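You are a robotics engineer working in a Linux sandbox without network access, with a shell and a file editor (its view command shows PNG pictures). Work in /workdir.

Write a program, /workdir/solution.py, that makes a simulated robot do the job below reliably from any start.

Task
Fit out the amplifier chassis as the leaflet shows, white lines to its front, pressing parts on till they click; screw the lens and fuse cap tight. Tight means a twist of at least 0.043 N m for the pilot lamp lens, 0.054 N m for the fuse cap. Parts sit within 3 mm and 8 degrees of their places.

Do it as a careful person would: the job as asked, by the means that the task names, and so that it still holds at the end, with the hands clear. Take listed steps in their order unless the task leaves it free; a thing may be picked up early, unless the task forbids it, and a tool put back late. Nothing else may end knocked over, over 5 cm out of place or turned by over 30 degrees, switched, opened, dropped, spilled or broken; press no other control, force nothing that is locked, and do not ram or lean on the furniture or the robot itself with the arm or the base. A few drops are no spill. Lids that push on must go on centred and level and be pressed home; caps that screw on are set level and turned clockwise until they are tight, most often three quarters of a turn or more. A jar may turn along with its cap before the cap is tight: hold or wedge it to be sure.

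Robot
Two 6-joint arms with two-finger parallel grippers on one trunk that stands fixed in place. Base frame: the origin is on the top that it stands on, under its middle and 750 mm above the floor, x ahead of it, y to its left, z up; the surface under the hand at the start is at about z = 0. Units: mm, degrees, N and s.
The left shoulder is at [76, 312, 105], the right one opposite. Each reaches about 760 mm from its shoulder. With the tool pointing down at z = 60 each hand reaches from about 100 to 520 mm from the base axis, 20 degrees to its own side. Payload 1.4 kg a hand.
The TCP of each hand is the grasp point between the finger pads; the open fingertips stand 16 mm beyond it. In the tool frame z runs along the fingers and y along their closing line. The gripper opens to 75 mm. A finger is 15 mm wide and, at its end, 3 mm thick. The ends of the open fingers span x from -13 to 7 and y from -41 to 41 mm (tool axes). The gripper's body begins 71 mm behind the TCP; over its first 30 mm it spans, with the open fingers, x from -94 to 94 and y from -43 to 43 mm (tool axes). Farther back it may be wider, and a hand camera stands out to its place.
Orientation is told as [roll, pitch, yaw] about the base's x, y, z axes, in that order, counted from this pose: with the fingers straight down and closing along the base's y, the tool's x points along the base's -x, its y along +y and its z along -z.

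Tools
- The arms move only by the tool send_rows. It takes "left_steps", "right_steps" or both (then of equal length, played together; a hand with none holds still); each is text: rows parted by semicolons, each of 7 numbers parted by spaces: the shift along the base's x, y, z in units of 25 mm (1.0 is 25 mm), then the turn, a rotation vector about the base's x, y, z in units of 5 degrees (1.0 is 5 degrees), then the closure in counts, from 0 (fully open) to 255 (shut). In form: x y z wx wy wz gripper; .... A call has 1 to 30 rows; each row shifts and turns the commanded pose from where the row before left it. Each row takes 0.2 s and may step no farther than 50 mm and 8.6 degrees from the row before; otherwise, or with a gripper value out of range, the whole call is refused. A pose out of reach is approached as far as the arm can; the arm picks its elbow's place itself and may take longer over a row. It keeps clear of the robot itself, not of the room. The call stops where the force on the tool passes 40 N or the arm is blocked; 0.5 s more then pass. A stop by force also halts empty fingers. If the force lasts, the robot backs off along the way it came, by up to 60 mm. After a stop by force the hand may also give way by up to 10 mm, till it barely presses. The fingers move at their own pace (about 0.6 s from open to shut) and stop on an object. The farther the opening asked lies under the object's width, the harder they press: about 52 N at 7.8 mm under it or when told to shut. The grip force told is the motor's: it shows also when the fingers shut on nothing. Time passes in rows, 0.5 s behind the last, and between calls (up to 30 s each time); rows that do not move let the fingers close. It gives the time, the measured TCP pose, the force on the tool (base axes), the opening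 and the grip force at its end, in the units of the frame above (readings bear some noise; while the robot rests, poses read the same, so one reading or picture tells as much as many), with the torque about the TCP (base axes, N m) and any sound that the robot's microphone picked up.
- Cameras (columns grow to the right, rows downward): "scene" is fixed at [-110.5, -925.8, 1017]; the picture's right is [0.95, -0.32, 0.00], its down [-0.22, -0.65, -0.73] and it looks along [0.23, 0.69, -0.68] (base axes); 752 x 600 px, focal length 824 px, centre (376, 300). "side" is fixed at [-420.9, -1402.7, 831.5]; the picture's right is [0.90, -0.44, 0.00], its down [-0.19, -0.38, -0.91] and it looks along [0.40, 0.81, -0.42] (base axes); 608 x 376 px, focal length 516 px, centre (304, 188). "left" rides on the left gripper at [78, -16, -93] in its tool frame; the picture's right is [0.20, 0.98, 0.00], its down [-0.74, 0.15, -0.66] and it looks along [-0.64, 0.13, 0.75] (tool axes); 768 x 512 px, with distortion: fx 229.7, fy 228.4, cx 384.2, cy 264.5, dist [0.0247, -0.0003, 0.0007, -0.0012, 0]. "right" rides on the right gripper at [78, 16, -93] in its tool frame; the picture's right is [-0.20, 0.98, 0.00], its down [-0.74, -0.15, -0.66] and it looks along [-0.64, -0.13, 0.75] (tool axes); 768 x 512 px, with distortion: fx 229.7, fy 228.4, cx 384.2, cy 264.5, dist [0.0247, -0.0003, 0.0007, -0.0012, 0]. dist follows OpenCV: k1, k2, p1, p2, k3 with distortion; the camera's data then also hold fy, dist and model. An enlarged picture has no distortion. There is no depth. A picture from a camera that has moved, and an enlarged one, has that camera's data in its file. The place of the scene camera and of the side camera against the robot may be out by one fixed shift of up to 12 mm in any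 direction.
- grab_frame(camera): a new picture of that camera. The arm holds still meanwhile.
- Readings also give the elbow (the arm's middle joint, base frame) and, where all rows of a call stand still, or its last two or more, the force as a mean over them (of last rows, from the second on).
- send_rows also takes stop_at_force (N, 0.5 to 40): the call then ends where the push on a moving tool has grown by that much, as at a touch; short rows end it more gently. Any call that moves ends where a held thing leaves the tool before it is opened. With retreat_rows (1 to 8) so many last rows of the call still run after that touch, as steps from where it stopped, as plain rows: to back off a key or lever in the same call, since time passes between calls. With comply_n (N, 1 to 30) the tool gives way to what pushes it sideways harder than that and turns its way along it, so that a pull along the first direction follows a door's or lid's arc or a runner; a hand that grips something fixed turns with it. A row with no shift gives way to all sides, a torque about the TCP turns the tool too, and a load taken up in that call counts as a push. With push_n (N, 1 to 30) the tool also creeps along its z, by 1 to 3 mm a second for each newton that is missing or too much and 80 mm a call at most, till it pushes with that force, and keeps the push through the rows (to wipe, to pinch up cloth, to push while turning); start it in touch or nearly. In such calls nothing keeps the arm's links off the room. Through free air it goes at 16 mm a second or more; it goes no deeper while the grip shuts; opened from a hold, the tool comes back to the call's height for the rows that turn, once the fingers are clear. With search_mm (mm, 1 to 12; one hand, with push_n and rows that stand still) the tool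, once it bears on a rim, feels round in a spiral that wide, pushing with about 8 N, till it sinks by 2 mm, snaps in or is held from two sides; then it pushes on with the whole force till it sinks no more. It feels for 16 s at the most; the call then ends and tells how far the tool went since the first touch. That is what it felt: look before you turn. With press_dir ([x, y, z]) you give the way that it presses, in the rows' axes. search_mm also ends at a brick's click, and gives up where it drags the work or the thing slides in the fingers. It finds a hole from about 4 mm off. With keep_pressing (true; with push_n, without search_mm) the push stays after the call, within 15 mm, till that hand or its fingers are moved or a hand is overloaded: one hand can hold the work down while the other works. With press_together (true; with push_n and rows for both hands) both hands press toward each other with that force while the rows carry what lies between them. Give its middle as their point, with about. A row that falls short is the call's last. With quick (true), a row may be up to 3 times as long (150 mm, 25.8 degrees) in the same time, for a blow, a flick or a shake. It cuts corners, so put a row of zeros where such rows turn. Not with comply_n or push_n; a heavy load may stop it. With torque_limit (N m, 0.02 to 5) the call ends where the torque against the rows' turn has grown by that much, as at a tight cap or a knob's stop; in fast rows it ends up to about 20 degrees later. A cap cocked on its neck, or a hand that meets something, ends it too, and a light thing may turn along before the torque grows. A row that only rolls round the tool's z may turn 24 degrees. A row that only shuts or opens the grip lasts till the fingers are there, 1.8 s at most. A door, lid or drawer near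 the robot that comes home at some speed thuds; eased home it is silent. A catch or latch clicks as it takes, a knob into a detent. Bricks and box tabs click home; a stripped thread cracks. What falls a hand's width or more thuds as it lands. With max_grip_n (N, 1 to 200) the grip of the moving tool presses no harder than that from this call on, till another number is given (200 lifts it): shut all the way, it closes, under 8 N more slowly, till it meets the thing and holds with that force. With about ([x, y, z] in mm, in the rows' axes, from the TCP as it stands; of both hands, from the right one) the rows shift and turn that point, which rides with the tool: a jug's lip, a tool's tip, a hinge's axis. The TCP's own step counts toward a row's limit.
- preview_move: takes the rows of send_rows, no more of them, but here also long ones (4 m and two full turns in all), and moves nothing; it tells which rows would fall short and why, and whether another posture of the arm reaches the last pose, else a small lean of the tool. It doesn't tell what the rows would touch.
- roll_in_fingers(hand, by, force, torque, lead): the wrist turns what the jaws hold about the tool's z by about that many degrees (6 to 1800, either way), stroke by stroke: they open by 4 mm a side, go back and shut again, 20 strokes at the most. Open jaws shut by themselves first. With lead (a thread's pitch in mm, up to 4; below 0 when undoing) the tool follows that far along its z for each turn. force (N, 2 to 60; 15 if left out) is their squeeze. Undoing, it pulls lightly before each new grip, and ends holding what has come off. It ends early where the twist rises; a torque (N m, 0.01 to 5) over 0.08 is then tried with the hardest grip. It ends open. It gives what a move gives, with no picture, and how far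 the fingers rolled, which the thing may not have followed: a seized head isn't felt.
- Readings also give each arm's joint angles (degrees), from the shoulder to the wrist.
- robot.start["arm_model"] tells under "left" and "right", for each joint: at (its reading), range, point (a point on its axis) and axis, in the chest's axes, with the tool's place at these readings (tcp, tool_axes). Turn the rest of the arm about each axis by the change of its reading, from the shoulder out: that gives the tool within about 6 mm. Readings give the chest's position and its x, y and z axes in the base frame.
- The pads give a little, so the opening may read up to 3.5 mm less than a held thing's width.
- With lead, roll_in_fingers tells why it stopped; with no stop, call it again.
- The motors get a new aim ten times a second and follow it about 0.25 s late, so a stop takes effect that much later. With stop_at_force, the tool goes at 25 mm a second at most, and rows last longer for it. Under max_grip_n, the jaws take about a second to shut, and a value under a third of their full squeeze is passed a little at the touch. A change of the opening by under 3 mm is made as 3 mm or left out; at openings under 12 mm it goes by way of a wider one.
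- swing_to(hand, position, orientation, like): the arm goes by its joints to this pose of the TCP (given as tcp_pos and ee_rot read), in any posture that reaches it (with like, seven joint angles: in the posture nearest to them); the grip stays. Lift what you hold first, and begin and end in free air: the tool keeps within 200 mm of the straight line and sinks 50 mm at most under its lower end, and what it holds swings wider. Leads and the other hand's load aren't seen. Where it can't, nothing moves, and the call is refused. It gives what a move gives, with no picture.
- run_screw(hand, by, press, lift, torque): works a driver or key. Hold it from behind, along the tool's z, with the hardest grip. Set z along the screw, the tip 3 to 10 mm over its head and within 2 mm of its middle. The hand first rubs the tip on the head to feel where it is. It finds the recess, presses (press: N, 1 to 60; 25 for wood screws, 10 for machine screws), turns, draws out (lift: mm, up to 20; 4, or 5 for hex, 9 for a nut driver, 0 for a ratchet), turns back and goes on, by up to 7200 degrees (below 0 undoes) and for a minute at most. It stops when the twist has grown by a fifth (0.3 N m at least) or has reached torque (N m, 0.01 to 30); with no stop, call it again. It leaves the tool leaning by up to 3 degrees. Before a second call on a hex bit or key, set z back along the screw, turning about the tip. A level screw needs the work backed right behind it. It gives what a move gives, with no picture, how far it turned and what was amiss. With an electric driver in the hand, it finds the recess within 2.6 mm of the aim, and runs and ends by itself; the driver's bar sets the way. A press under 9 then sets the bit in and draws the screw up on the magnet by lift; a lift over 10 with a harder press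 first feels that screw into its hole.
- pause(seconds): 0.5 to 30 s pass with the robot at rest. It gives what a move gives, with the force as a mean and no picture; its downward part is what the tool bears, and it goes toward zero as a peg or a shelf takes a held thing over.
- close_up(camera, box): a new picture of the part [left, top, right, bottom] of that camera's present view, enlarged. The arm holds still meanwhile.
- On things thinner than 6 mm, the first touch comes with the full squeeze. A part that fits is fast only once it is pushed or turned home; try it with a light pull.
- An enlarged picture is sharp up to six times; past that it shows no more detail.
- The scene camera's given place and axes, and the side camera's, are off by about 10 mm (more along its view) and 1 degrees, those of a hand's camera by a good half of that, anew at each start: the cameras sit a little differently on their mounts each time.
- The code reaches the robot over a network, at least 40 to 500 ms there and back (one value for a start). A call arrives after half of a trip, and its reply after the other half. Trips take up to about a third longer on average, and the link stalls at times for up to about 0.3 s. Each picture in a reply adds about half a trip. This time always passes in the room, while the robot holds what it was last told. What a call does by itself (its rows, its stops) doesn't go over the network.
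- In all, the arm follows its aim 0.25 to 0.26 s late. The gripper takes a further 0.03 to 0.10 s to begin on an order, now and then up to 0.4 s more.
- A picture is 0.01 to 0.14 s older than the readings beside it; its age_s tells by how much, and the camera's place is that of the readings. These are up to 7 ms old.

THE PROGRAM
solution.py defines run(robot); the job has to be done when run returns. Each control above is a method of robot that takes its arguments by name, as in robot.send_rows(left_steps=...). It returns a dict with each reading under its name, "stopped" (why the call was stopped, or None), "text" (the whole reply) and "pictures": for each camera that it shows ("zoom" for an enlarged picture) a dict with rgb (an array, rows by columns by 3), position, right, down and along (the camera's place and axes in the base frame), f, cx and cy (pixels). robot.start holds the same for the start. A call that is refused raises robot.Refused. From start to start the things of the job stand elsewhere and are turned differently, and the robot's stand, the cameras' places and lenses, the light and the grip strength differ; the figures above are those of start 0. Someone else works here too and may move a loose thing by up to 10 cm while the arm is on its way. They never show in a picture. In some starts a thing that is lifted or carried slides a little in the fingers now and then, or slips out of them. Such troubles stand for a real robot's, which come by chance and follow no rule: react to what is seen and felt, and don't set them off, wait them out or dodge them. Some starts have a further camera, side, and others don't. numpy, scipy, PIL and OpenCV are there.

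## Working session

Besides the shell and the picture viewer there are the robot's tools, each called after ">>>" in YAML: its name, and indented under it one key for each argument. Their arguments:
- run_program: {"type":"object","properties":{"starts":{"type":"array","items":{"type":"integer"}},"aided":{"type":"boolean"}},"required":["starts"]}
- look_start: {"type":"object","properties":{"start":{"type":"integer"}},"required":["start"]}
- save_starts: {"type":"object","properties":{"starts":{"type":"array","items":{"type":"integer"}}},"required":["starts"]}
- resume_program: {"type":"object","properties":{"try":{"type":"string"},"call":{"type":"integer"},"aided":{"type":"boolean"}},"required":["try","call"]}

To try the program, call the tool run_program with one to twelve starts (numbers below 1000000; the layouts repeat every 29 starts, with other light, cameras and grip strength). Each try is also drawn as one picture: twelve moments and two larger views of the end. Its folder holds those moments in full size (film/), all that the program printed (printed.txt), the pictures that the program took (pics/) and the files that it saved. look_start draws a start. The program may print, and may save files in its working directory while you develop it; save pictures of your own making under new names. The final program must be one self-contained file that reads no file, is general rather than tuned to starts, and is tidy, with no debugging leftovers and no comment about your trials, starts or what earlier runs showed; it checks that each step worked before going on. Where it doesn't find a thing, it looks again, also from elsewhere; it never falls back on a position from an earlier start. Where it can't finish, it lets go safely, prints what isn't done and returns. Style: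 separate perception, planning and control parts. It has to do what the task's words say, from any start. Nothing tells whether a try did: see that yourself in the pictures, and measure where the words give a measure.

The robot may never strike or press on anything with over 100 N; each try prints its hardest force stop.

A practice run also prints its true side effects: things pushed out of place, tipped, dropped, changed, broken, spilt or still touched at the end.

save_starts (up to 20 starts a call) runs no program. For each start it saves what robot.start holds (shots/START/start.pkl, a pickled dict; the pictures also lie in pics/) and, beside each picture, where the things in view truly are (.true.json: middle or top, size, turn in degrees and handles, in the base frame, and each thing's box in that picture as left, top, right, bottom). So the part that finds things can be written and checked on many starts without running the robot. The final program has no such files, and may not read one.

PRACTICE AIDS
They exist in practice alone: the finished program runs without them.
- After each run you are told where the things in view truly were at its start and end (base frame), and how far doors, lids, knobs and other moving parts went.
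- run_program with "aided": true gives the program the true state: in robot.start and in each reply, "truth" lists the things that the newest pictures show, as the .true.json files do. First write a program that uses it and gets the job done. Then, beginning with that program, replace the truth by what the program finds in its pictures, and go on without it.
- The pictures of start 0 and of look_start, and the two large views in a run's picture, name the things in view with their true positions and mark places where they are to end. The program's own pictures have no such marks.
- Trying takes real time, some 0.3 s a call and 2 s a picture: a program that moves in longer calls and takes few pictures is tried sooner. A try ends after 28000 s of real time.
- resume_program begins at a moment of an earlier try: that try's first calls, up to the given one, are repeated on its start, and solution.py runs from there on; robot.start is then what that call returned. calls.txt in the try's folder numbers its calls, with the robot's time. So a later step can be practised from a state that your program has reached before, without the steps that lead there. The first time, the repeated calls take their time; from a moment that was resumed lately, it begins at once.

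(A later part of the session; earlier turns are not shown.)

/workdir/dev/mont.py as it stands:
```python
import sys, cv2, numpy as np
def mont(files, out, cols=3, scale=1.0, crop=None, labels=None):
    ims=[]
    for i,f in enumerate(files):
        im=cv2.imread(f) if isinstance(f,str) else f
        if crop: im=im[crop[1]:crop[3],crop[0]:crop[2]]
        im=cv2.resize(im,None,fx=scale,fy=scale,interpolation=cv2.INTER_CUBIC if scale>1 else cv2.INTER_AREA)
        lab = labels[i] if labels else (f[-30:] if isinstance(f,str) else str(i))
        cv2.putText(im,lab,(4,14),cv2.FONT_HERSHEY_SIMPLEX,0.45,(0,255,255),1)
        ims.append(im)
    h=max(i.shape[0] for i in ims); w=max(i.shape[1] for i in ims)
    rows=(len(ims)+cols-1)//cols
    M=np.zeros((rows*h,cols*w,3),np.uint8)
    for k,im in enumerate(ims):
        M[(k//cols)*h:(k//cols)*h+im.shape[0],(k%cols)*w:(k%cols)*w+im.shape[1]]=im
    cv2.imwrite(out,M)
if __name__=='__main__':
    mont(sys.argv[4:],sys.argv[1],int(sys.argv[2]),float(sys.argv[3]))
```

```bash
cd /workdir && cat src/f_paths.py src/h_arm.py src/i_cell.py exp/base1.py exp/e4.py
```

```text
# ======================================================================================
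# Planning: the arm's shape, clear paths and places to look from
# ======================================================================================

OPEN = 75.0


@functools.lru_cache(maxsize=None)
def hand_balls(gap, side):
    """Balls (x, y, z, radius in the tool frame) that fill the fingers, the gripper and its camera."""
    balls = []
    for z in (14.5, 10, 4, -3, -11, -20, -30, -41, -53):
        r = np.interp(z, (-55, -30, -10, 0, 7, 16), (22, 13, 8, 5.5, 4.4, 3)) / 2
        far = np.interp(z, (-50, -40, -20, 0, 8, 16), (-95, -68, -44, -24, -13, -8))
        for x in np.linspace(7 - r, far + r, 1 + math.ceil((7 - far - 2 * r) / max(5, 1.6 * r))):
            balls += [(x, s * (gap / 2 + r), z, r) for s in (1, -1)]
    wide = max(45, gap / 2 + 25) - 12
    balls += [(x, y, -77, 12.5) for x in np.linspace(-83, -5, 5) for y in np.linspace(-wide, wide, 6)]
    balls += [(-44, 0, z, 31) for z in (-105, -130, -155, -178)]
    balls += [(-15 + 93 * t, -16 * side * t, -118, 10) for t in np.linspace(0, 1, 7)]
    return np.array(balls + [(88, -16 * side, -103, 20)], float)


class Clearance:
    """How far an arm, with its fingers at a gap and a load (balls in the tool frame), keeps from a room."""

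    LEVERS = np.radians(vec(430, 430, 380, 260, 190, 110))

    def __init__(self, model, room, gap, load=None):
        self.model, self.room = model, room
        self.balls = hand_balls(round(gap), model.kinematics.sign_of_side)
        if load is not None:
            self.balls = np.concatenate([self.balls, load])

    def of_hand(self, T):
        return float((self.room.distances(apply(T, self.balls[:, :3])).min(1) - self.balls[:, 3]).min())

    def of_arm(self, q):
        (shoulder, elbow, wrist, root), T = self.model.chain(q)
        links = np.concatenate([np.linspace(elbow, wrist, 7), [(wrist + root) / 2]])
        hand = apply(T, self.balls[:, :3])
        own = np.hypot(*(hand - shoulder)[:, :2].T) - self.balls[:, 3] - 45
        clear = self.room.distances(np.concatenate([hand, links])).min(1)
        clear -= np.concatenate([self.balls[:, 3], np.full(len(links), 38.0)])
        return float(min(clear.min(), own.min()))

    def travel(self, a, b):
        """About the farthest that any point of the hand goes between two postures."""
        return norm((b - a) * self.LEVERS)


def plan_path(clearance, start, goal, margin=16.0):
    """Postures from start to goal, clear of the room between each and the next; None if none are found.

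    Close to either end the path may come as near to things as that end does."""
    ends = [(q, min(clearance.of_arm(q) - 1.0, margin)) for q in (start, goal)]

    def spare(q):
        wanted = min([margin] + [clear + 0.2 * clearance.travel(q, end) for end, clear in ends])
        return clearance.of_arm(q) - wanted

    def reach(a, b):
        """How much of the way from a to b is free."""
        length, done = clearance.travel(a, b), 0.0
        room = spare(a)
        while done < length:
            ahead = min(length, done + max(7.0, 0.8 * room))
            room = spare(a + (b - a) * ahead / length)
            if room < 0:
                return done / length
            done = ahead
        return 1.0

    if reach(start, goal) == 1.0:
        return [start, goal]
    random = np.random.default_rng(0)
    kinematics = clearance.model.kinematics
    low = np.maximum(np.minimum(start, goal) - (25, 35, 45, 50, 30, 50), kinematics.low + 5)
    high = np.minimum(np.maximum(start, goal) + (25, 12, 20, 20, 30, 50), kinematics.high - 5)
    trees = [[[start]], [[goal]]]
    for attempt in range(500):
        target, tips = random.uniform(low, high), []
        for tree in trees[::1 if attempt % 2 else -1]:
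            branch = min(tree, key=lambda path: clearance.travel(path[-1], target))
            share = reach(branch[-1], target)
            if share == 0:
                break
            target = branch[-1] + (target - branch[-1]) * (share if share == 1 else 0.85 * share)
            tree.append(branch + [target])
            tips.append(share)
        if len(tips) == 2 and tips[1] == 1.0:
            return shorten(trees[0][-1] + trees[1][-1][-2::-1], clearance, reach, random)
    return None


def shorten(path, clearance, reach, random):
    """Drops corners of a path and draws the others in, as far as it stays clear."""
    for attempt in range(12):
        i = 1
        while i < len(path) - 1:
            before, corner, after = path[i - 1:i + 2]
            if attempt % 4 == 0 and reach(before, after) == 1.0:
                del path[i]
                continue
            middle = before + (after - before) * random.uniform(0.2, 0.8)
            drawn = corner + (middle - corner) * random.uniform(0.0, 0.7, 6)
            if reach(before, drawn) == 1.0 and reach(drawn, after) == 1.0:
                path[i] = drawn
            i += 1
    return path


def tool_turns(tilts, yaw_step):
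    """Orientations of the tool: pointing down or leaning by these angles, at every heading."""
    leans = [rot(level(a) * tilt) for tilt in tilts for a in range(0, 360, 45 if tilt else 360)]
    return np.array([lean @ rot(EZ * yaw) @ TOOL_DOWN for lean in leans for yaw in range(0, 360, yaw_step)])


LOOKING_TURNS = tool_turns((0, 10, 20, 30, 42), 15)


def viewpoint(clearance, now, eye, target, margin=22.0, heading_wanted=None):
    """A clear posture, close to the present one, with the camera at eye and the target well in its picture."""
    model = clearance.model
    lens = vec(CAMERA_AT[0], -16 * model.kinematics.sign_of_side, CAMERA_AT[2])
    way = unit(target - eye) @ LOOKING_TURNS
    down = np.degrees(np.arctan2(-way[:, 0], way[:, 2]))
    across = np.degrees(np.arcsin(way[:, 1]))
    off_centre = np.hypot((down - 14) / 9, across / 22)
    options = []
    for R, off in zip(LOOKING_TURNS[off_centre < 1], off_centre[off_centre < 1]):
        q = model.joints(pose(R, eye - R @ lens))
        if model.kinematics.margin(q) > 4:
            cost = clearance.travel(now, q) + 80 * off
            if heading_wanted is not None:
                cost += 8 * abs(wrap(heading(-R[:, 0]) - heading_wanted))
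            options.append((cost, len(options), q))
    return next((q for _, _, q in sorted(options)[:40] if clearance.of_arm(q) > margin), None)


# ======================================================================================
# Control: one arm
# ======================================================================================


class Setback(Exception):
    """A step did not go as it should."""


class Arm:
    BENCH_GUESS = vec(260.0, 120.0, 0.0)

    def __init__(self, robot, name):
        self.robot, self.name = robot, name
        self.kinematics = Kinematics(robot.start["arm_model"][name], robot.start["chest position"])
        self.model = ArmModel(self.kinematics, self.BENCH_GUESS)
        self.closure, self.play, self.q, self.load = 0, 0.0, None, None
        self.take(robot.start)

    def take(self, reply):
        self.reply = reply
        self.read = pose_from_reading(reply[f"{self.name}_tcp_pos"], reply[f"{self.name}_ee_rot"])
        q = self.kinematics.inverse(self.read)
        self._note_swing(self.kinematics.from_reading(reply[f"{self.name}_joint angles"]) if q is None else q)
        self.gap = reply[f"{self.name}_finger_gap"]
        self.force = vec(*reply.get(f"{self.name}_mean force", reply[f"{self.name}_force"]))
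        return reply

    def _note_swing(self, q):
        if self.q is not None:
            self.play = float(np.clip(self.play + (q[0] - self.q[0]) / 0.15, -1, 1))
        self.q = q

    @property
    def tool(self):
        return self.model.tool(self.q, self.play)

    def solids(self):
        """The arm as an obstacle for the other one."""
        (shoulder, elbow, wrist, root), T = self.model.chain(self.q)
        return [post(shoulder + 45 * EZ, 65), rod(shoulder, elbow, 45), rod(elbow, wrist, 45), rod(wrist, root, 45),
                Solid(T @ pose(p=(5, 0, -120)), (105, 62, 60)), Solid(T @ pose(p=(-35, 0, -22)), (45, 50, 38))]

    def _row(self, A, B):
        step = np.concatenate([(B[:3, 3] - A[:3, 3]) / 25.0, rotvec(B[:3, :3] @ A[:3, :3].T) / 5.0])
        return " ".join(f"{v:.4f}" for v in step) + f" {self.closure}"

    def send(self, poses, **options):
        """Sends the steps between these poses, given as the motors read them; gives the last reply."""
        rows = [self._row(A, B) for A, B in zip(poses[:-1], poses[1:])]
        for first in range(0, len(rows), 30):
            self.take(self.robot.send_rows(**{f"{self.name}_steps": "; ".join(rows[first:first + 30])}, **options))
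            if self.reply["stopped"]:
                break
        return self.reply

    def stand(self, rows=1, **options):
        return self.send([self.read] * (rows + 1), **options)

    def follow(self, path, stride=42.0):
        """Goes through a path of postures, slowing down at its corners."""
        poses = [self.kinematics.forward(path[0])]
        for a, b in zip(path[:-1], path[1:]):
            fine = [self.kinematics.forward(q) for q in np.linspace(a, b, 9)]
            gaps = np.array([pose_gap(A, B) for A, B in zip(fine[:-1], fine[1:])]).max(0) * 8
            count = math.ceil(max(gaps[0] / stride, gaps[1] / 8.2, 0.01))
            pace = np.concatenate([[0.35], np.ones(count - 1), [0.45, 0.2]])
            poses += [self.kinematics.forward(a + (b - a) * share) for share in np.cumsum(pace) / pace.sum()]
            self._note_swing(b)
        if self.send(poses)["stopped"]:
            raise Setback(f"the {self.name} arm was stopped: {self.reply['stopped']}")

    def steps_to(self, T, stride, start=None):
        """The read poses along a straight line to a true pose."""
        goal = self.model.joints(T, self.play)
        if goal is None:
            raise Setback(f"a pose is out of the {self.name} arm's reach")
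        A, B = self.read if start is None else start, self.kinematics.forward(goal)
        distance, angle = pose_gap(A, B)
        count = math.ceil(max(distance / stride, angle / min(8.0, stride), 0.01))
        return [blend(A, B, i / count) for i in range(count + 1)]

    def glide(self, T, stride=12.0, **options):
        """Goes straight to a true pose; gives why it was stopped, if it was."""
        return self.send(self.steps_to(T, stride), **options)["stopped"]

    def settle(self, T, within=0.6, tries=4):
        """Corrects what the soft joints leave over; only for use in free air."""
        for _ in range(tries):
            distance, angle = pose_gap(self.tool, T)
            if distance < within and angle < within:
                break
            if self.glide(T, 6.0):
                raise Setback(f"the {self.name} hand met something")

    def set_gap(self, gap, **options):
        self.closure = int(np.clip(round(255 * (1 - gap / OPEN)), 0, 255))
        return self.stand(**options)

    def picture(self, box=None):
        """A picture from the hand's camera, or an enlarged part of it, with the lens's true pose."""
        if box is None:
            reply = self.robot.grab_frame(camera=self.name)
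        else:
            reply = self.robot.close_up(camera=self.name, box=[int(round(b)) for b in box])
        view = View(reply["pictures"]["zoom" if box is not None else self.name])
        view.shot = Shot(self.q, self.play, inv(self.read) @ view.T)
        view.past_fingers = view.shot.lens[:3, :3].T @ vec(1.0, 0.0, 0.62)
        view.T = self.model.camera(view.shot)
        return view


# ======================================================================================
# Control: both arms on the bench
# ======================================================================================

TIP_WINDOW = (256, 165, 512, 336)


class Cell:
    """The two arms with what is known of the bench: moves them safely and takes pictures."""

    def __init__(self, robot):
        self.robot = robot
        self.left, self.right = Arm(robot, "left"), Arm(robot, "right")
        self.edges = bench_edges()
        self.parts = []

    def other(self, arm):
        return self.right if arm is self.left else self.left

    def things(self, without=()):
        solids = fixtures() + furniture()
        return solids + [s for part in self.parts if part not in without for s in part.solids()]

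    def clearance(self, arm, gap=None, without=(), load=None):
        room = Room(self.things(without) + self.other(arm).solids())
        return Clearance(arm.model, room, arm.gap if gap is None else gap, arm.load if load is None else load)

    def travel(self, arm, goal, without=(), stride=42.0):
        """Takes the arm to a posture by a clear path."""
        clearance = self.clearance(arm, without=without)
        path = plan_path(clearance, arm.q, goal) or plan_path(clearance, arm.q, goal, 8.0)
        if path is None:
            raise Setback(f"the {arm.name} arm finds no clear path")
        arm.follow(path, stride)

    def rest_posture(self, arm, swing=0.0):
        """Folded up high over the arm's own foot."""
        return vec(swing, -28.0, 108.0, 80.0, 0.0, 0.0)

    def rest(self, arm):
        self.travel(arm, self.rest_posture(arm, 12.0 * arm.kinematics.sign_of_side))

    def aim(self, arm, target, distance, lean=vec(0, 0, 0), heading_wanted=None):
        """Brings the camera over a target, leaning toward the arm's foot as far as it has to."""
        clearance = self.clearance(arm)
        home = unit((arm.model.chain(arm.q)[0][0] - target) * (1, 1, 0))
        for farther in (1.0, 1.12, 1.3):
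            for inward in (0.0, 0.15, 0.3, -0.15, 0.5, 0.75, -0.3, 1.0, 1.4):
                eye = target + farther * distance * unit(EZ + lean + inward * home)
                posture = viewpoint(clearance, arm.q, eye, target, heading_wanted=heading_wanted)
                if posture is not None:
                    return self.travel(arm, posture)
        raise Setback(f"the {arm.name} camera cannot be brought to look there")

    def overview(self, arm):
        """A whole picture, placed by the bench's edges where it shows enough of them."""
        view = arm.picture()
        view.placed = locate_camera(arm.model, view.shot, view, self.edges, Room(self.things()))
        return view

    def enlarged(self, arm, whole, target, zoom):
        """An enlarged picture round a target, placed like the whole one that was just taken."""
        half = vec(whole.width, whole.height) / (2 * zoom)
        middle = np.clip(whole.project(target), half, (whole.width, whole.height) - half)
        view = arm.picture([*(middle - half), *(middle + half)])
        view.T = whole.T @ inv(whole.shot.lens) @ view.shot.lens
        return view

    def unfold(self):
        """Draws both hands in and up from where they start, before anything is known of the bench."""
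        for arm in (self.left, self.right):
            folded = self.rest_posture(arm, arm.q[0])
            folded[5] = arm.q[5]
            arm.follow([arm.q, folded])

    def find_bench(self, arm):
        side = arm.kinematics.sign_of_side
        for swing, shoulder, roll in ((-8, -20, 0), (-28, -15, -25), (-50, -3, -50), (10, -18, 10), (-35, -12, 20), (-58, 3, -30)):
            if side > 0 or swing < -40:
                arm.follow([arm.q, vec(side * swing, shoulder, 82 - shoulder, 83, 0, side * roll)])
                if self.overview(arm).placed:
                    return
        raise Setback("the chassis was not found")

import resource, pickle, time, builtins, traceback
np.set_printoptions(precision=1,suppress=True,linewidth=170)
_out=open('log.txt','w')
def print(*a,**k): builtins.print(*a,file=_out,flush=True,**k)
KEPT=[]
def keep(view,tag='',**more):
    d={k:v for k,v in view.__dict__.items() if k not in('rgb','smooth') and not k.startswith('_')}
    d.update(more,tag=tag,shot=dict(view.shot.__dict__),jpg=cv2.imencode('.jpg',view.rgb[...,::-1].astype(np.uint8),[cv2.IMWRITE_JPEG_QUALITY,96])[1]); KEPT.append(d)
    return view
def dump(**more):
    pickle.dump(dict(more,views=KEPT),open('data.pkl','wb'))
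def usage(): r=resource.getrusage(0); return f'cpu {r.ru_utime+r.ru_stime:.0f} mem {r.ru_maxrss//1024}'
cv2.setNumThreads(1)
def run(robot):
    t0=time.time(); cell=Cell(robot); truth={}; tips={'left':[],'right':[]}; views=[]
    def note(r):
        for t in r.get('truth',[]): truth[(t['name'],tuple(t['centre']))]=t
    note(robot.start)
    class W:
        def __getattr__(s,n):
            f=getattr(robot,n)
            if n not in('grab_frame','close_up'): return f
            def g(**k):
                r=f(**k); note(r); return r
            return g
    cell.left.robot=cell.right.robot=W()
    try:
        cell.unfold()
        plan={'left':[((0,120,59),215,(0,0,0),None),((-20,280,20),245,(0,0,0),70),((0,60,59),215,(0,0.3,0),-100),((-30,180,59),200,(0.2,0,0),-80),
                      ((-40,290,15),235,(0,0,0),None),((-40,410,15),235,(0,0,0),None),((0,510,10),245,(0,-0.2,0),None),((60,430,15),245,(0,0,0),None),((130,460,10),250,(-0.2,-0.1,0),None),((130,300,10),250,(-0.2,0,0),None),((50,290,15),235,(0,0,0),None),
                      ((0,360,15),235,(-0.5,0,0),None),((0,360,15),235,(0,-0.5,0),None),((0,360,15),235,(0,0.5,0),None),((30,0,70),200,(0,0.2,0),None),((-100,0,10),245,(0,0,0),None)],
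              'right':[((-20,-170,59),215,(0,0,0),None),((-30,-150,59),215,(0,-0.2,0),130),((-30,-190,40),215,(0,0,0),-20),((-80,-220,10),245,(0,0,0),None),((-60,-310,15),235,(0,0,0),None),((-60,-430,15),235,(0,0,0),None),
                       ((50,-450,15),235,(0,0,0),None),((50,-370,15),235,(0,0,0),None),((50,-270,15),235,(0,0,0),None),((0,-350,15),235,(-0.5,0,0),None),((0,-350,15),235,(0,0.5,0),None),((0,-350,15),235,(0,-0.5,0),None)]}
        for arm in (cell.left,cell.right):
            cell.find_bench(arm); print(arm.name,'found',arm.model.x[13:16])
            for i,(p,d,lean,h) in enumerate(plan[arm.name]):
                p=vec(*p); t=time.time()
                try: cell.aim(arm,p,d,vec(*lean),h)
                except Setback as e: print(i,e); continue
                T0=arm.model.camera(Shot(arm.q,arm.play,pose(p=CAMERA_AT))); v=cell.overview(arm)
                z=cell.enlarged(arm,v,p,2); views.append((arm,v,z,p))
                print(i,p,v.eye,arm.q,v.placed,getattr(v,'count',0),round(getattr(v,'share',0),2),round(time.time()-t,1),arm.reply['t'])
                if i<6: tips[arm.name].append(keep(arm.picture(TIP_WINDOW),'tips',arm=arm.name))
                if i==5: print('tips',locate_fingertips(arm.model,tips[arm.name],arm.gap))
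            print(arm.model.x); cell.rest(arm)
    except Exception: print(traceback.format_exc()); builtins.print('EXC')
    room=Room(cell.things())
    for arm,v,z,p in views:
        v.T=arm.model.camera(v.shot); seen=edges_in_sight(v,cell.edges,room)
        if len(seen)>20: fit_edges(v,seen,4*ArmModel.SCATTER,(2,2))
        z.T=v.T@inv(v.shot.lens)@z.shot.lens
        keep(v,'whole',arm=arm.name,target=p); keep(z,'zoom',arm=arm.name,target=p)
    dump(truth=list(truth.values()),x={a.name:a.model.x for a in (cell.left,cell.right)}); builtins.print('wall',round(time.time()-t0),usage())
```

```bash
cd /workdir && cat src/c_register.py dev/lib.py dev/tab.py
```

```text
# ======================================================================================
# Perception: where a camera stands, from the edges of the chassis, the racks and the mat
# ======================================================================================

BRIGHTER = unit(vec(1, 1, 1))


class Edges:
    """Points on edges, each with its tangent and the change of colour across it."""

    def __init__(self, points, tangents, colours):
        self.points, self.tangents = points, unit(tangents)
        self.colours = np.broadcast_to(unit(colours), points.shape)

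    def __len__(self):
        return len(self.points)

    def __getitem__(self, chosen):
        return Edges(self.points[chosen], self.tangents[chosen], self.colours[chosen])

    @staticmethod
    def joined(parts):
        return Edges(*[np.concatenate([getattr(e, name) for e in parts]) for name in ("points", "tangents", "colours")])

    @staticmethod
    def circle(centre, radius, outward, count=20):
        a = np.linspace(0, 2 * math.pi, count, endpoint=False)
        u = np.column_stack([np.cos(a), np.sin(a), 0 * a])
        return Edges(centre + radius * u, np.cross(EZ, u), outward)

    @staticmethod
    def line(corners, rightward, spacing):
        parts = []
        for a, b in zip(corners[:-1], corners[1:]):
            count = max(1, round(norm(b - a) / spacing))
            points = a + np.outer((np.arange(count) + 0.5) / count, b - a)
            parts.append(Edges(points, np.tile(b - a, (count, 1)), rightward))
        return Edges.joined(parts)

    @staticmethod
    def rectangle(outline, z, outward, spacing):
        x0, x1, y0, y1 = outline
        corners = [vec(x, y, z) for x, y in ((x0, y0), (x1, y0), (x1, y1), (x0, y1), (x0, y0))]
        return Edges.line(corners, outward, spacing)

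    def in_picture(self, view, T=None):
        """The edges' pixels and their normals there."""
        pixels = view.project(self.points, T)
        t = unit(view.project(self.points + 0.1 * self.tangents, T) - pixels)
        return pixels, np.column_stack([-t[:, 1], t[:, 0]])


def bench_edges():
    wood = vec(1, 0.7, 0.3)
    parts = [Edges.rectangle(STRIP, CHASSIS_TOP + 0.4, vec(-0.6, 1, 1), 7),
             Edges.rectangle(MAT, MAT_TOP, vec(1, 0.3, -0.8), 9),
             Edges.rectangle(BIG_RACK, BIG_RACK_TOP + 0.3, -wood, 8),
             Edges.rectangle(SMALL_RACK, SMALL_RACK_TOP + 0.3, -wood, 7),
             Edges.circle(FUSE_HOLDER + 0.3 * EZ, 3.6, BRIGHTER, 10),
             Edges.circle(FUSE_HOLDER + 0.3 * EZ, 6.7, vec(1, 0.1, 0.1), 12)]
    ends = Edges.rectangle(CHASSIS, CHASSIS_TOP + 0.4, -BRIGHTER, 8)
    parts.append(ends[np.abs(ends.tangents[:, 0]) > 0.5])
    for p in OCTAL_SOCKETS:
        parts += [Edges.circle(p + 0.3 * EZ, 10.2, vec(1, 0.6, 0.5)), Edges.circle(p + 0.3 * EZ, 16.3, vec(0, 1, 1))]
    for p in NOVAL_SOCKETS:
        parts += [Edges.circle(p + 0.3 * EZ, 6.5, BRIGHTER, 16), Edges.circle(p + 0.3 * EZ, 10.6, -BRIGHTER, 16)]
    parts += [Edges.circle(p + 0.3 * EZ, 11.0, BRIGHTER, 16) for p in BIG_HOLES]
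    parts += [Edges.circle(p + 0.3 * EZ, 7.3, BRIGHTER, 14) for p in SMALL_HOLES]
    return Edges.joined(parts)


def nudged(T, change):
    """T shifted by the first three numbers and turned about its own axes by the last three."""
    return pose(T[:3, :3] @ rot(change[3:]), T[:3, 3] + change[:3])


def nudge_between(A, B):
    return np.concatenate([B[:3, 3] - A[:3, 3], cv2.Rodrigues(A[:3, :3].T @ B[:3, :3])[0].ravel() * 180 / math.pi])


def project_nudged(view, points, changes):
    """The pixels of the points for many small changes of the camera's pose."""
    R = view.T[:3, :3] @ Rotation.from_rotvec(changes[:, 3:], degrees=True).as_matrix()
    return view.pixels_of((points - view.eye - changes[:, None, :3]) @ R)


def best_guess(score, spread, first=2000, rounds=6):
    """The vector near zero that scores best, by drawing ever closer round the best so far.

    spread is a square root of the covariance to begin with."""
    random = np.random.default_rng(0)
    guesses = random.normal(size=(first, len(spread))) @ spread.T
    for step in range(rounds + 1):
        scores = np.concatenate([score(guesses[i:i + 210]) for i in range(0, len(guesses), 210)])
        best = guesses[np.argsort(-scores)[:20]]
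        noise = random.normal(size=(400, len(spread))) @ spread.T * 0.55 ** (step + 1)
        guesses = np.concatenate([best, best[random.integers(0, 20, 400)] + noise])
    return best[0], float(scores.max())


def slopes(view, blur):
    """The picture's relative change per pixel along its rows and its columns, as six channels."""
    smooth = view.blurred(blur) + 12.0
    return [cv2.Sobel(smooth, -1, dx, 1 - dx) / (8 * smooth) for dx in (1, 0)]


def edge_strength(view, gradient, pixels, normals, colours):
    across = view.sample(pixels, gradient[0]) * normals[:, :1] + view.sample(pixels, gradient[1]) * normals[:, 1:]
    return np.sum(across * colours, -1) * view.inside(pixels)


def nearest_edges(view, pixels, normals, colours, reach):
    """How far along each normal the edge truly lies, and how strong it is."""
    steps = np.arange(-reach - 1.5, reach + 1.51, 0.5)
    profile = view.sample(pixels[:, None] + steps[:, None] * normals[:, None], view.blurred())
    profile = np.einsum("nkc,nc->nk", profile, colours / (profile.mean(1) + 12.0))
    slope, steps = profile[:, 2:] - profile[:, :-2], steps[1:-1]
    k = np.argmax((slope * np.exp(-0.5 * (steps / reach) ** 2))[:, 1:-1], 1) + 1
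    before, peak, after = (slope[np.arange(len(k)), k + d] for d in (-1, 0, 1))
    between = np.clip(0.5 * (before - after) / np.minimum(before - 2 * peak + after, -1e-6), -1, 1)
    return steps[k] + 0.5 * between, peak * (peak >= before) * (peak >= after)


def edges_in_sight(view, edges, room):
    rise = unit(view.eye - edges.points)[:, 2]
    edges = edges[view.shows(edges.points, 4) & (rise > 0.45)]
    return edges[~room.hides(view.eye, edges.points)] if len(edges) else edges


def search_colours(view, spread):
    """Moves the camera to where the red strip and the blue mat fit the picture best."""
    grid = np.stack(np.meshgrid(np.arange(10.0, view.width, 13), np.arange(4.0, 200, 7)), -1).reshape(-1, 2)
    r, g, b = np.log(view.sample(grid, view.blurred()) + 8.0).T
    red, blue = np.clip((r - g - 0.35) * 4, -1, 1), np.clip((b - r - 0.22) * 5, -1, 1)
    rays = view.rays(grid) @ view.T[:3, :3]

    def score(changes):
        d = rays @ (view.T[:3, :3] @ Rotation.from_rotvec(changes[:, 3:], degrees=True).as_matrix()).transpose(0, 2, 1)
        eye = view.eye + changes[:, None, :3]

        def hits(outline, z):
            p = eye + d * ((z - eye[..., 2:]) / np.minimum(d[..., 2:], -0.05))
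            return (p[..., 0] > outline[0]) & (p[..., 0] < outline[1]) & (p[..., 1] > outline[2]) & (p[..., 1] < outline[3])

        mat = hits(MAT, MAT_TOP) & ~hits(CHASSIS, CHASSIS_TOP) & ~hits(CHASSIS, MAT_TOP)
        mat &= ~hits(BIG_RACK, BIG_RACK_TOP) & ~hits(SMALL_RACK, SMALL_RACK_TOP)
        return (2 * hits(STRIP, CHASSIS_TOP) @ red + mat @ blue) / len(grid)

    view.T = nudged(view.T, best_guess(score, spread, 3000, 7)[0])


def search_edges(view, edges, spread):
    """Moves the camera to where the edges fit the picture best."""
    gradient, normals = slopes(view, 1.8), edges.in_picture(view)[1]

    def score(changes):
        strength = edge_strength(view, gradient, project_nudged(view, edges.points, changes), normals, edges.colours)
        return np.tanh(strength / 0.08).mean(1)

    view.T = nudged(view.T, best_guess(score, spread)[0])


def fit_edges(view, edges, covariance, reaches):
    """Refines the camera's pose, starting from one with this covariance.

    Gives the information that the picture holds about the pose, and the share of edges that fit."""
    start, change, prior = view.T, np.zeros(6), np.linalg.inv(covariance)
    for reach in reaches:
        pixels, normals = edges.in_picture(view)
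        offset, strength = nearest_edges(view, pixels, normals, edges.colours, reach)
        J = np.sum((project_nudged(view, edges.points, 0.01 * np.eye(6)) - pixels) * normals, -1).T / 0.01
        step = np.zeros(6)
        for _ in range(6):
            weight = (strength > 0.06) / (1 + ((offset - J @ step) / (reach / 5)) ** 2) / 0.7 ** 2
            information = J.T @ (J * weight[:, None])
            step = np.linalg.solve(information + prior, J.T @ (weight * offset) - prior @ change)
        change += step
        view.T = nudged(start, change)
    return information, float(np.mean((strength > 0.06) & (np.abs(offset - J @ step) < 0.8)))


# ======================================================================================
# Perception: where each hand truly is. The joints' zeros, their sag, the arm's foot and the
# camera's mount are all a little off; pictures of the bench and of the fingertips tell how.
# ======================================================================================

CAMERA_AT = vec(78.0, 0.0, -93.0)
FINGERTIP = vec(7.0, 1.8, 15.0)
FINGER_OUTLINE = np.array([(-4, 0, 12.4), (-1.6, 0, 13.9), (6, 0, 14), (7.3, 0.6, 14.3), FINGERTIP, (7, 3, 14),
                           (7, 3.5, 11.8), (7, 4.4, 7), (7, 5.5, -0.3), (7, 6.3, -4.7)])


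class Shot:
    """What is known of a hand picture: the joints, and the lens's pose on the tool as told."""

    def __init__(self, joints, play, lens):
        self.joints, self.play, self.lens = joints, play, lens
        self.T = self.weight = None


class ArmModel:
    """Takes joint readings to the true poses of the tool and its camera in the bench frame."""

    ZERO, SAG, PLAY, FOOT, MOUNT = slice(0, 6), slice(6, 12), 12, slice(13, 19), slice(19, 25)
    SPREAD = vec(2, 2, 2, 2.5, 2.5, 4, 0.01, 0.15, 0.2, 0.5, 0.8, 0.8, 0.15, 40, 100, 5, 0.8, 0.8, 3, 4, 4, 4, 0.6, 0.6, 0.6)
    SCATTER = np.diag(vec(0.3, 0.3, 0.3, 0.08, 0.08, 0.08) ** 2)

    def __init__(self, kinematics, bench):
        self.kinematics, self.bench = kinematics, bench
        self.x, self.covariance = np.zeros(len(self.SPREAD)), np.diag(self.SPREAD ** 2)
        self.shots, self.tips = [], []

    def _foot(self, x):
        base = self.kinematics.base
        return pose(rot(x[self.FOOT][3:]), base - self.bench + x[self.FOOT][:3]) @ pose(p=-base)

    def _mount(self, x):
        return nudged(pose(p=CAMERA_AT), x[self.MOUNT]) @ pose(p=-CAMERA_AT)

    def _errors(self, q, play, x):
        errors = x[self.ZERO] + x[self.SAG] * self.kinematics.loads(q)
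        errors[0] -= x[self.PLAY] * play
        return errors

    def chain(self, q, play=0.0, x=None):
        x = self.x if x is None else x
        points, T = self.kinematics.chain(q + self._errors(q, play, x))
        foot = self._foot(x)
        return apply(foot, points), foot @ T

    def tool(self, q, play=0.0):
        return self.chain(q, play)[1]

    def joints(self, T, play=0.0):
        """The readings at which the tool truly has this pose; None out of reach."""
        q = self.kinematics.inverse(inv(self._foot(self.x)) @ T)
        return None if q is None else q - self._errors(q - self.x[self.ZERO], play, self.x)

    def lens(self, shot):
        """The true pose of a picture's lens in the tool frame."""
        return self._mount(self.x) @ shot.lens

    def camera(self, shot, x=None):
        x = self.x if x is None else x
        return self.chain(shot.joints, shot.play, x)[1] @ self._mount(x) @ shot.lens

    def doubt(self, shot):
        """The covariance of the camera's pose as it is reckoned from the joints."""
        T = self.camera(shot)
        J = np.array([nudge_between(T, self.camera(shot, self.x + 0.01 * e)) for e in np.eye(len(self.x))]).T / 0.01
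        return J @ self.covariance @ J.T + self.SCATTER

    def learn_view(self, shot, T, information):
        shot.T = T
        shot.weight = np.linalg.cholesky(np.linalg.inv(np.linalg.inv(information + 1e-4 * np.eye(6)) + self.SCATTER)).T
        self.shots.append(shot)
        self._fit()

    def learn_tips(self, lens, directions, points):
        """Takes the directions, in the lens's axes, in which these points of the tool were seen."""
        self.tips = [(lens, d, p) for d, p in zip(directions, points)]
        self._fit()

    def _misfit(self, x):
        parts = [s.weight @ nudge_between(s.T, self.camera(s, x)) for s in self.shots]
        for lens, direction, point in self.tips:
            parts.append((unit(apply(inv(self._mount(x) @ lens), point)) - direction) / 0.0015)
        return np.concatenate(parts)

    def _fit(self):
        prior = np.diag(self.SPREAD ** -2.0)
        for _ in range(4):
            misfit = self._misfit(self.x)
            J = np.array([self._misfit(self.x + 0.01 * e) - misfit for e in np.eye(len(self.x))]).T / 0.01
            step = np.zeros(len(self.x))
            for _ in range(5):
                weight = 1 / np.sqrt(1 + ((misfit + J @ step) / 2) ** 2)
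                self.covariance = np.linalg.inv(J.T @ (J * weight[:, None]) + prior)
                step = -self.covariance @ (J.T @ (weight * misfit) + prior @ self.x)
            self.x = self.x + step
            if np.abs(step / self.SPREAD).max() < 0.1:
                break


def locate_camera(model, shot, view, edges, room):
    """Finds the camera's pose from the bench's edges and lets the arm's model learn from it."""
    doubt = model.doubt(shot)
    view.T = model.camera(shot)
    if math.sqrt(doubt[1, 1]) > 30:
        search_colours(view, np.linalg.cholesky(doubt))
        doubt = np.diag(vec(3, 3, 4, 1, 1, 1) ** 2)
    seen = edges_in_sight(view, edges, room)
    fewest = 20 if np.trace(doubt) < 6 else 40
    if len(seen) < fewest:
        return False
    middle = seen.points.mean(0)[None]
    sway = project_nudged(view, middle, np.linalg.cholesky(doubt).T) - view.project(middle)
    if norm(sway) > 2.0:
        search_edges(view, seen, 1.5 * np.linalg.cholesky(doubt))
        seen = edges_in_sight(view, edges, room)
    information, share = fit_edges(view, seen, 25 * doubt, (4, 3, 2, 2))
    view.share, view.count = share, len(seen)
    if share < 0.45 or share * len(seen) < fewest:
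        view.T = model.camera(shot)
        return False
    model.learn_view(shot, view.T, information)
    view.T = model.camera(shot)
    fit_edges(view, seen, 4 * model.SCATTER, (2, 2))
    return True


def locate_fingertips(model, views, gap):
    """Finds the open fingers' outlines in pictures that share one lens, and lets the model learn from them."""
    view, shot = views[0], views[0].shot
    gradients = [slopes(v, 1.2) for v in views]
    outlines = [(FINGER_OUTLINE + EY * gap / 2) * (1, side, 1) for side in (1, -1)]
    fingers = [Edges.line(outline[::-side], BRIGHTER, 0.7) for outline, side in zip(outlines, (1, -1))]

    def score(edges, T, shifts):
        pixels, normals = edges.in_picture(view, T)
        strength = np.array([edge_strength(view, g, pixels + shifts[:, None], normals, edges.colours) for g in gradients])
        return np.sqrt(np.maximum(np.tanh(strength / 0.08).mean(0), 0) + 0.01).mean(1)

    for reach in (80, 6):
        T, steps = model.lens(shot), np.arange(-reach, reach + 1, 2.0)
        shifts = np.stack(np.meshgrid(steps, steps), -1).reshape(-1, 2)
        maps = [np.array([score(edges, T, row) for row in np.split(shifts, len(steps))]) for edges in fingers]
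        middle = shifts[np.argmax(sum(ndimage.maximum_filter(m, (9, 15)) for m in maps) + 0.1 * sum(maps))]
        near = np.all(np.abs(shifts - middle) <= (15, 9), 1)
        directions = []
        for edges, outline, fits in zip(fingers, outlines, maps):
            rough = shifts[np.argmax(fits.ravel() * near)]
            fine, fit = best_guess(lambda s: score(edges, T, rough + s), 1.5 * np.eye(2), 200, 2)
            if fit < 0.5:
                return False
            directions.append(view.rays(view.project(outline[4], T) + rough + fine) @ view.T[:3, :3])
        model.learn_tips(shot.lens, directions, [outline[4] for outline in outlines])
    return True
import pickle,sys,glob,json,os,time
for _f in sorted(glob.glob('/workdir/src/*.py')): exec(compile(open(_f).read(),_f,'exec'))
sys.path.insert(0,'/workdir/dev')
from mont import mont
np.set_printoptions(precision=2,suppress=True,linewidth=170)
def loadlog(d):
    L=pickle.load(open(d+'/log.pkl','rb'))
    return L
def getview(d,i,L=None):
    L=L or loadlog(d); p=dict(L[i]); p['rgb']=cv2.imread(f'{d}/p{i:03d}.jpg')[...,::-1]; v=View(p); v.meta=L[i]; return v
def picview(d,name):
    p=json.load(open(f'{d}/pics/{name}.json')); p['rgb']=cv2.imread(f'{d}/pics/{name}.png')[...,::-1]; return View(p)
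def rectify(v,z,x0,x1,y0,y1,s=2,grid=50):
    X,Y=np.meshgrid(np.arange(x1,x0,-1/s),np.arange(y1,y0,-1/s),indexing='ij')
    px=v.project(np.stack([X,Y,np.full_like(X,z)],-1)); im=v.sample(px,v.rgb); im[~v.inside(px,0)]=0
    im=np.ascontiguousarray(im[...,::-1]).astype(np.uint8)
    if grid:
        for x in range(-1000,1000,grid):
            if x0<x<x1: r=int((x1-x)*s); im[r,::4]=(0,255,255); cv2.putText(im,str(x),(0,r-2),0,0.35,(0,255,255))
            if y0<x<y1: c=int((y1-x)*s); im[::4,c]=(0,255,255); cv2.putText(im,str(x),(c+1,im.shape[0]-3),0,0.35,(0,255,255))
    return im
def bgr(v): return np.ascontiguousarray(v.rgb[...,::-1]).astype(np.uint8)
def dots(im,px,c=(0,255,0),s=1):
    for p in np.asarray(px).reshape(-1,2):
        if np.all(np.abs(p)<5000): cv2.circle(im,(int((p[0]*s-0.5)*8),int((p[1]*s-0.5)*8)),6,c,-1,cv2.LINE_AA,3)
def thaw(d):
    v=View.__new__(View); v.__dict__.update({k:x for k,x in d.items() if k!='jpg'})
    v.rgb=cv2.imdecode(d['jpg'],1)[...,::-1].copy()
    s=Shot.__new__(Shot); s.__dict__.update(d['shot']); v.shot=s; return v
def data(d):
    return pickle.load(open(d+'/data.pkl','rb'))
def views(d,tag=None,arm=None):
    return [thaw(v) for v in data(d)['views'] if (tag is None or v['tag']==tag) and (arm is None or v.get('arm')==arm)]
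SURVEY={int(os.path.dirname(f).split('start')[1]):os.path.dirname(f) for f in sorted(glob.glob('/workdir/runs/01[0-2]_start*/data.pkl'))}
CY={0:100,1:200,2:100,3:200,4:200,5:200,6:200,7:50,8:100,9:200,10:100,11:150,12:200,13:200,14:150,15:50,16:100,17:100,18:150,19:200,20:200,21:200,22:200,23:150,24:100,25:100,26:100,27:50,28:150}
def truth(s):
    out={}
    T=list(data(SURVEY[s])['truth']) if s in SURVEY else []
    for f in glob.glob(f'/workdir/shots/{s}/pics/*.true.json'): T+=json.load(open(f))['things']
    for t in T:
        if 'centre' in t: out[(t['name'],tuple(t['centre']))]=dict(t,p=vec(*t['centre'])-(259.3,CY[s],0))
    return list(out.values())
def gain(im,g=None):
    g=g or 200/np.percentile(im,95); return np.clip(im*g,0,255).astype(np.uint8)
def draw_solids(im,v,solids,c=(0,255,0),s=1):
    import itertools
    for so in solids:
        h=so.half
        if so.round:
            a=np.linspace(0,2*np.pi,24); L=[np.stack([h[0]*np.cos(a),h[0]*np.sin(a),0*a+z],1) for z in(-h[2],h[2])]
        else:
            C=[vec(*k)*h for k in itertools.product((-1,1),repeat=3)]; L=[np.linspace(a,b,30) for a in C for b in C if (a!=b).sum()==1 and (a<=b).all()]
        for l in L:
            P=apply(so.T,l); P[:,2]=np.maximum(P[:,2],0); ok=((P-v.eye)@v.T[:3,2]>0.35*np.linalg.norm(P-v.eye,axis=1)); px=v.project(P)[ok]*s-0.5
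            if len(px)>1: cv2.polylines(im,[np.clip(px*8,-1e5,1e5).astype(np.int32)],False,c,1,cv2.LINE_AA,3)
    return im
import json,glob,sys
ab={'mains fuse':'F','power tube':'P','rectifier tube':'R','filter capacitor':'C','preamp tube':'p','tube shield':'S','fuse cap':'c','pilot lamp lens':'L','amplifier knob':'k'}
for s in range(29):
    th={}
    for f in glob.glob(f'shots/{s}/pics/*.true.json'):
        for t in json.load(open(f))['things']:
            if 'centre' in t: th[(t['name'],tuple(t['centre']))]=t
    fy=[t for t in th.values() if t['name']=='mains fuse']
    cy=round((fy[0]['centre'][1]-247)/50)*50 if fy else 0
    out=[]
    for t in sorted(th.values(),key=lambda t:list(ab).index(t['name']) if t['name'] in ab else 99):
        c=t['centre']; n=ab.get(t['name'],t['name'])
        if n in 'kF' and t['tilt']<3: out.append(n); continue
        out.append(f"{n}({c[0]-259:.0f},{c[1]-cy:.0f},{c[2]:.0f}"+(f" t{t['tilt']}" if t['tilt']>1 else '')+(f" y{t['yaw']:.0f}" if t['tilt']>20 else '')+")")
    print(s,cy,' '.join(out))
```

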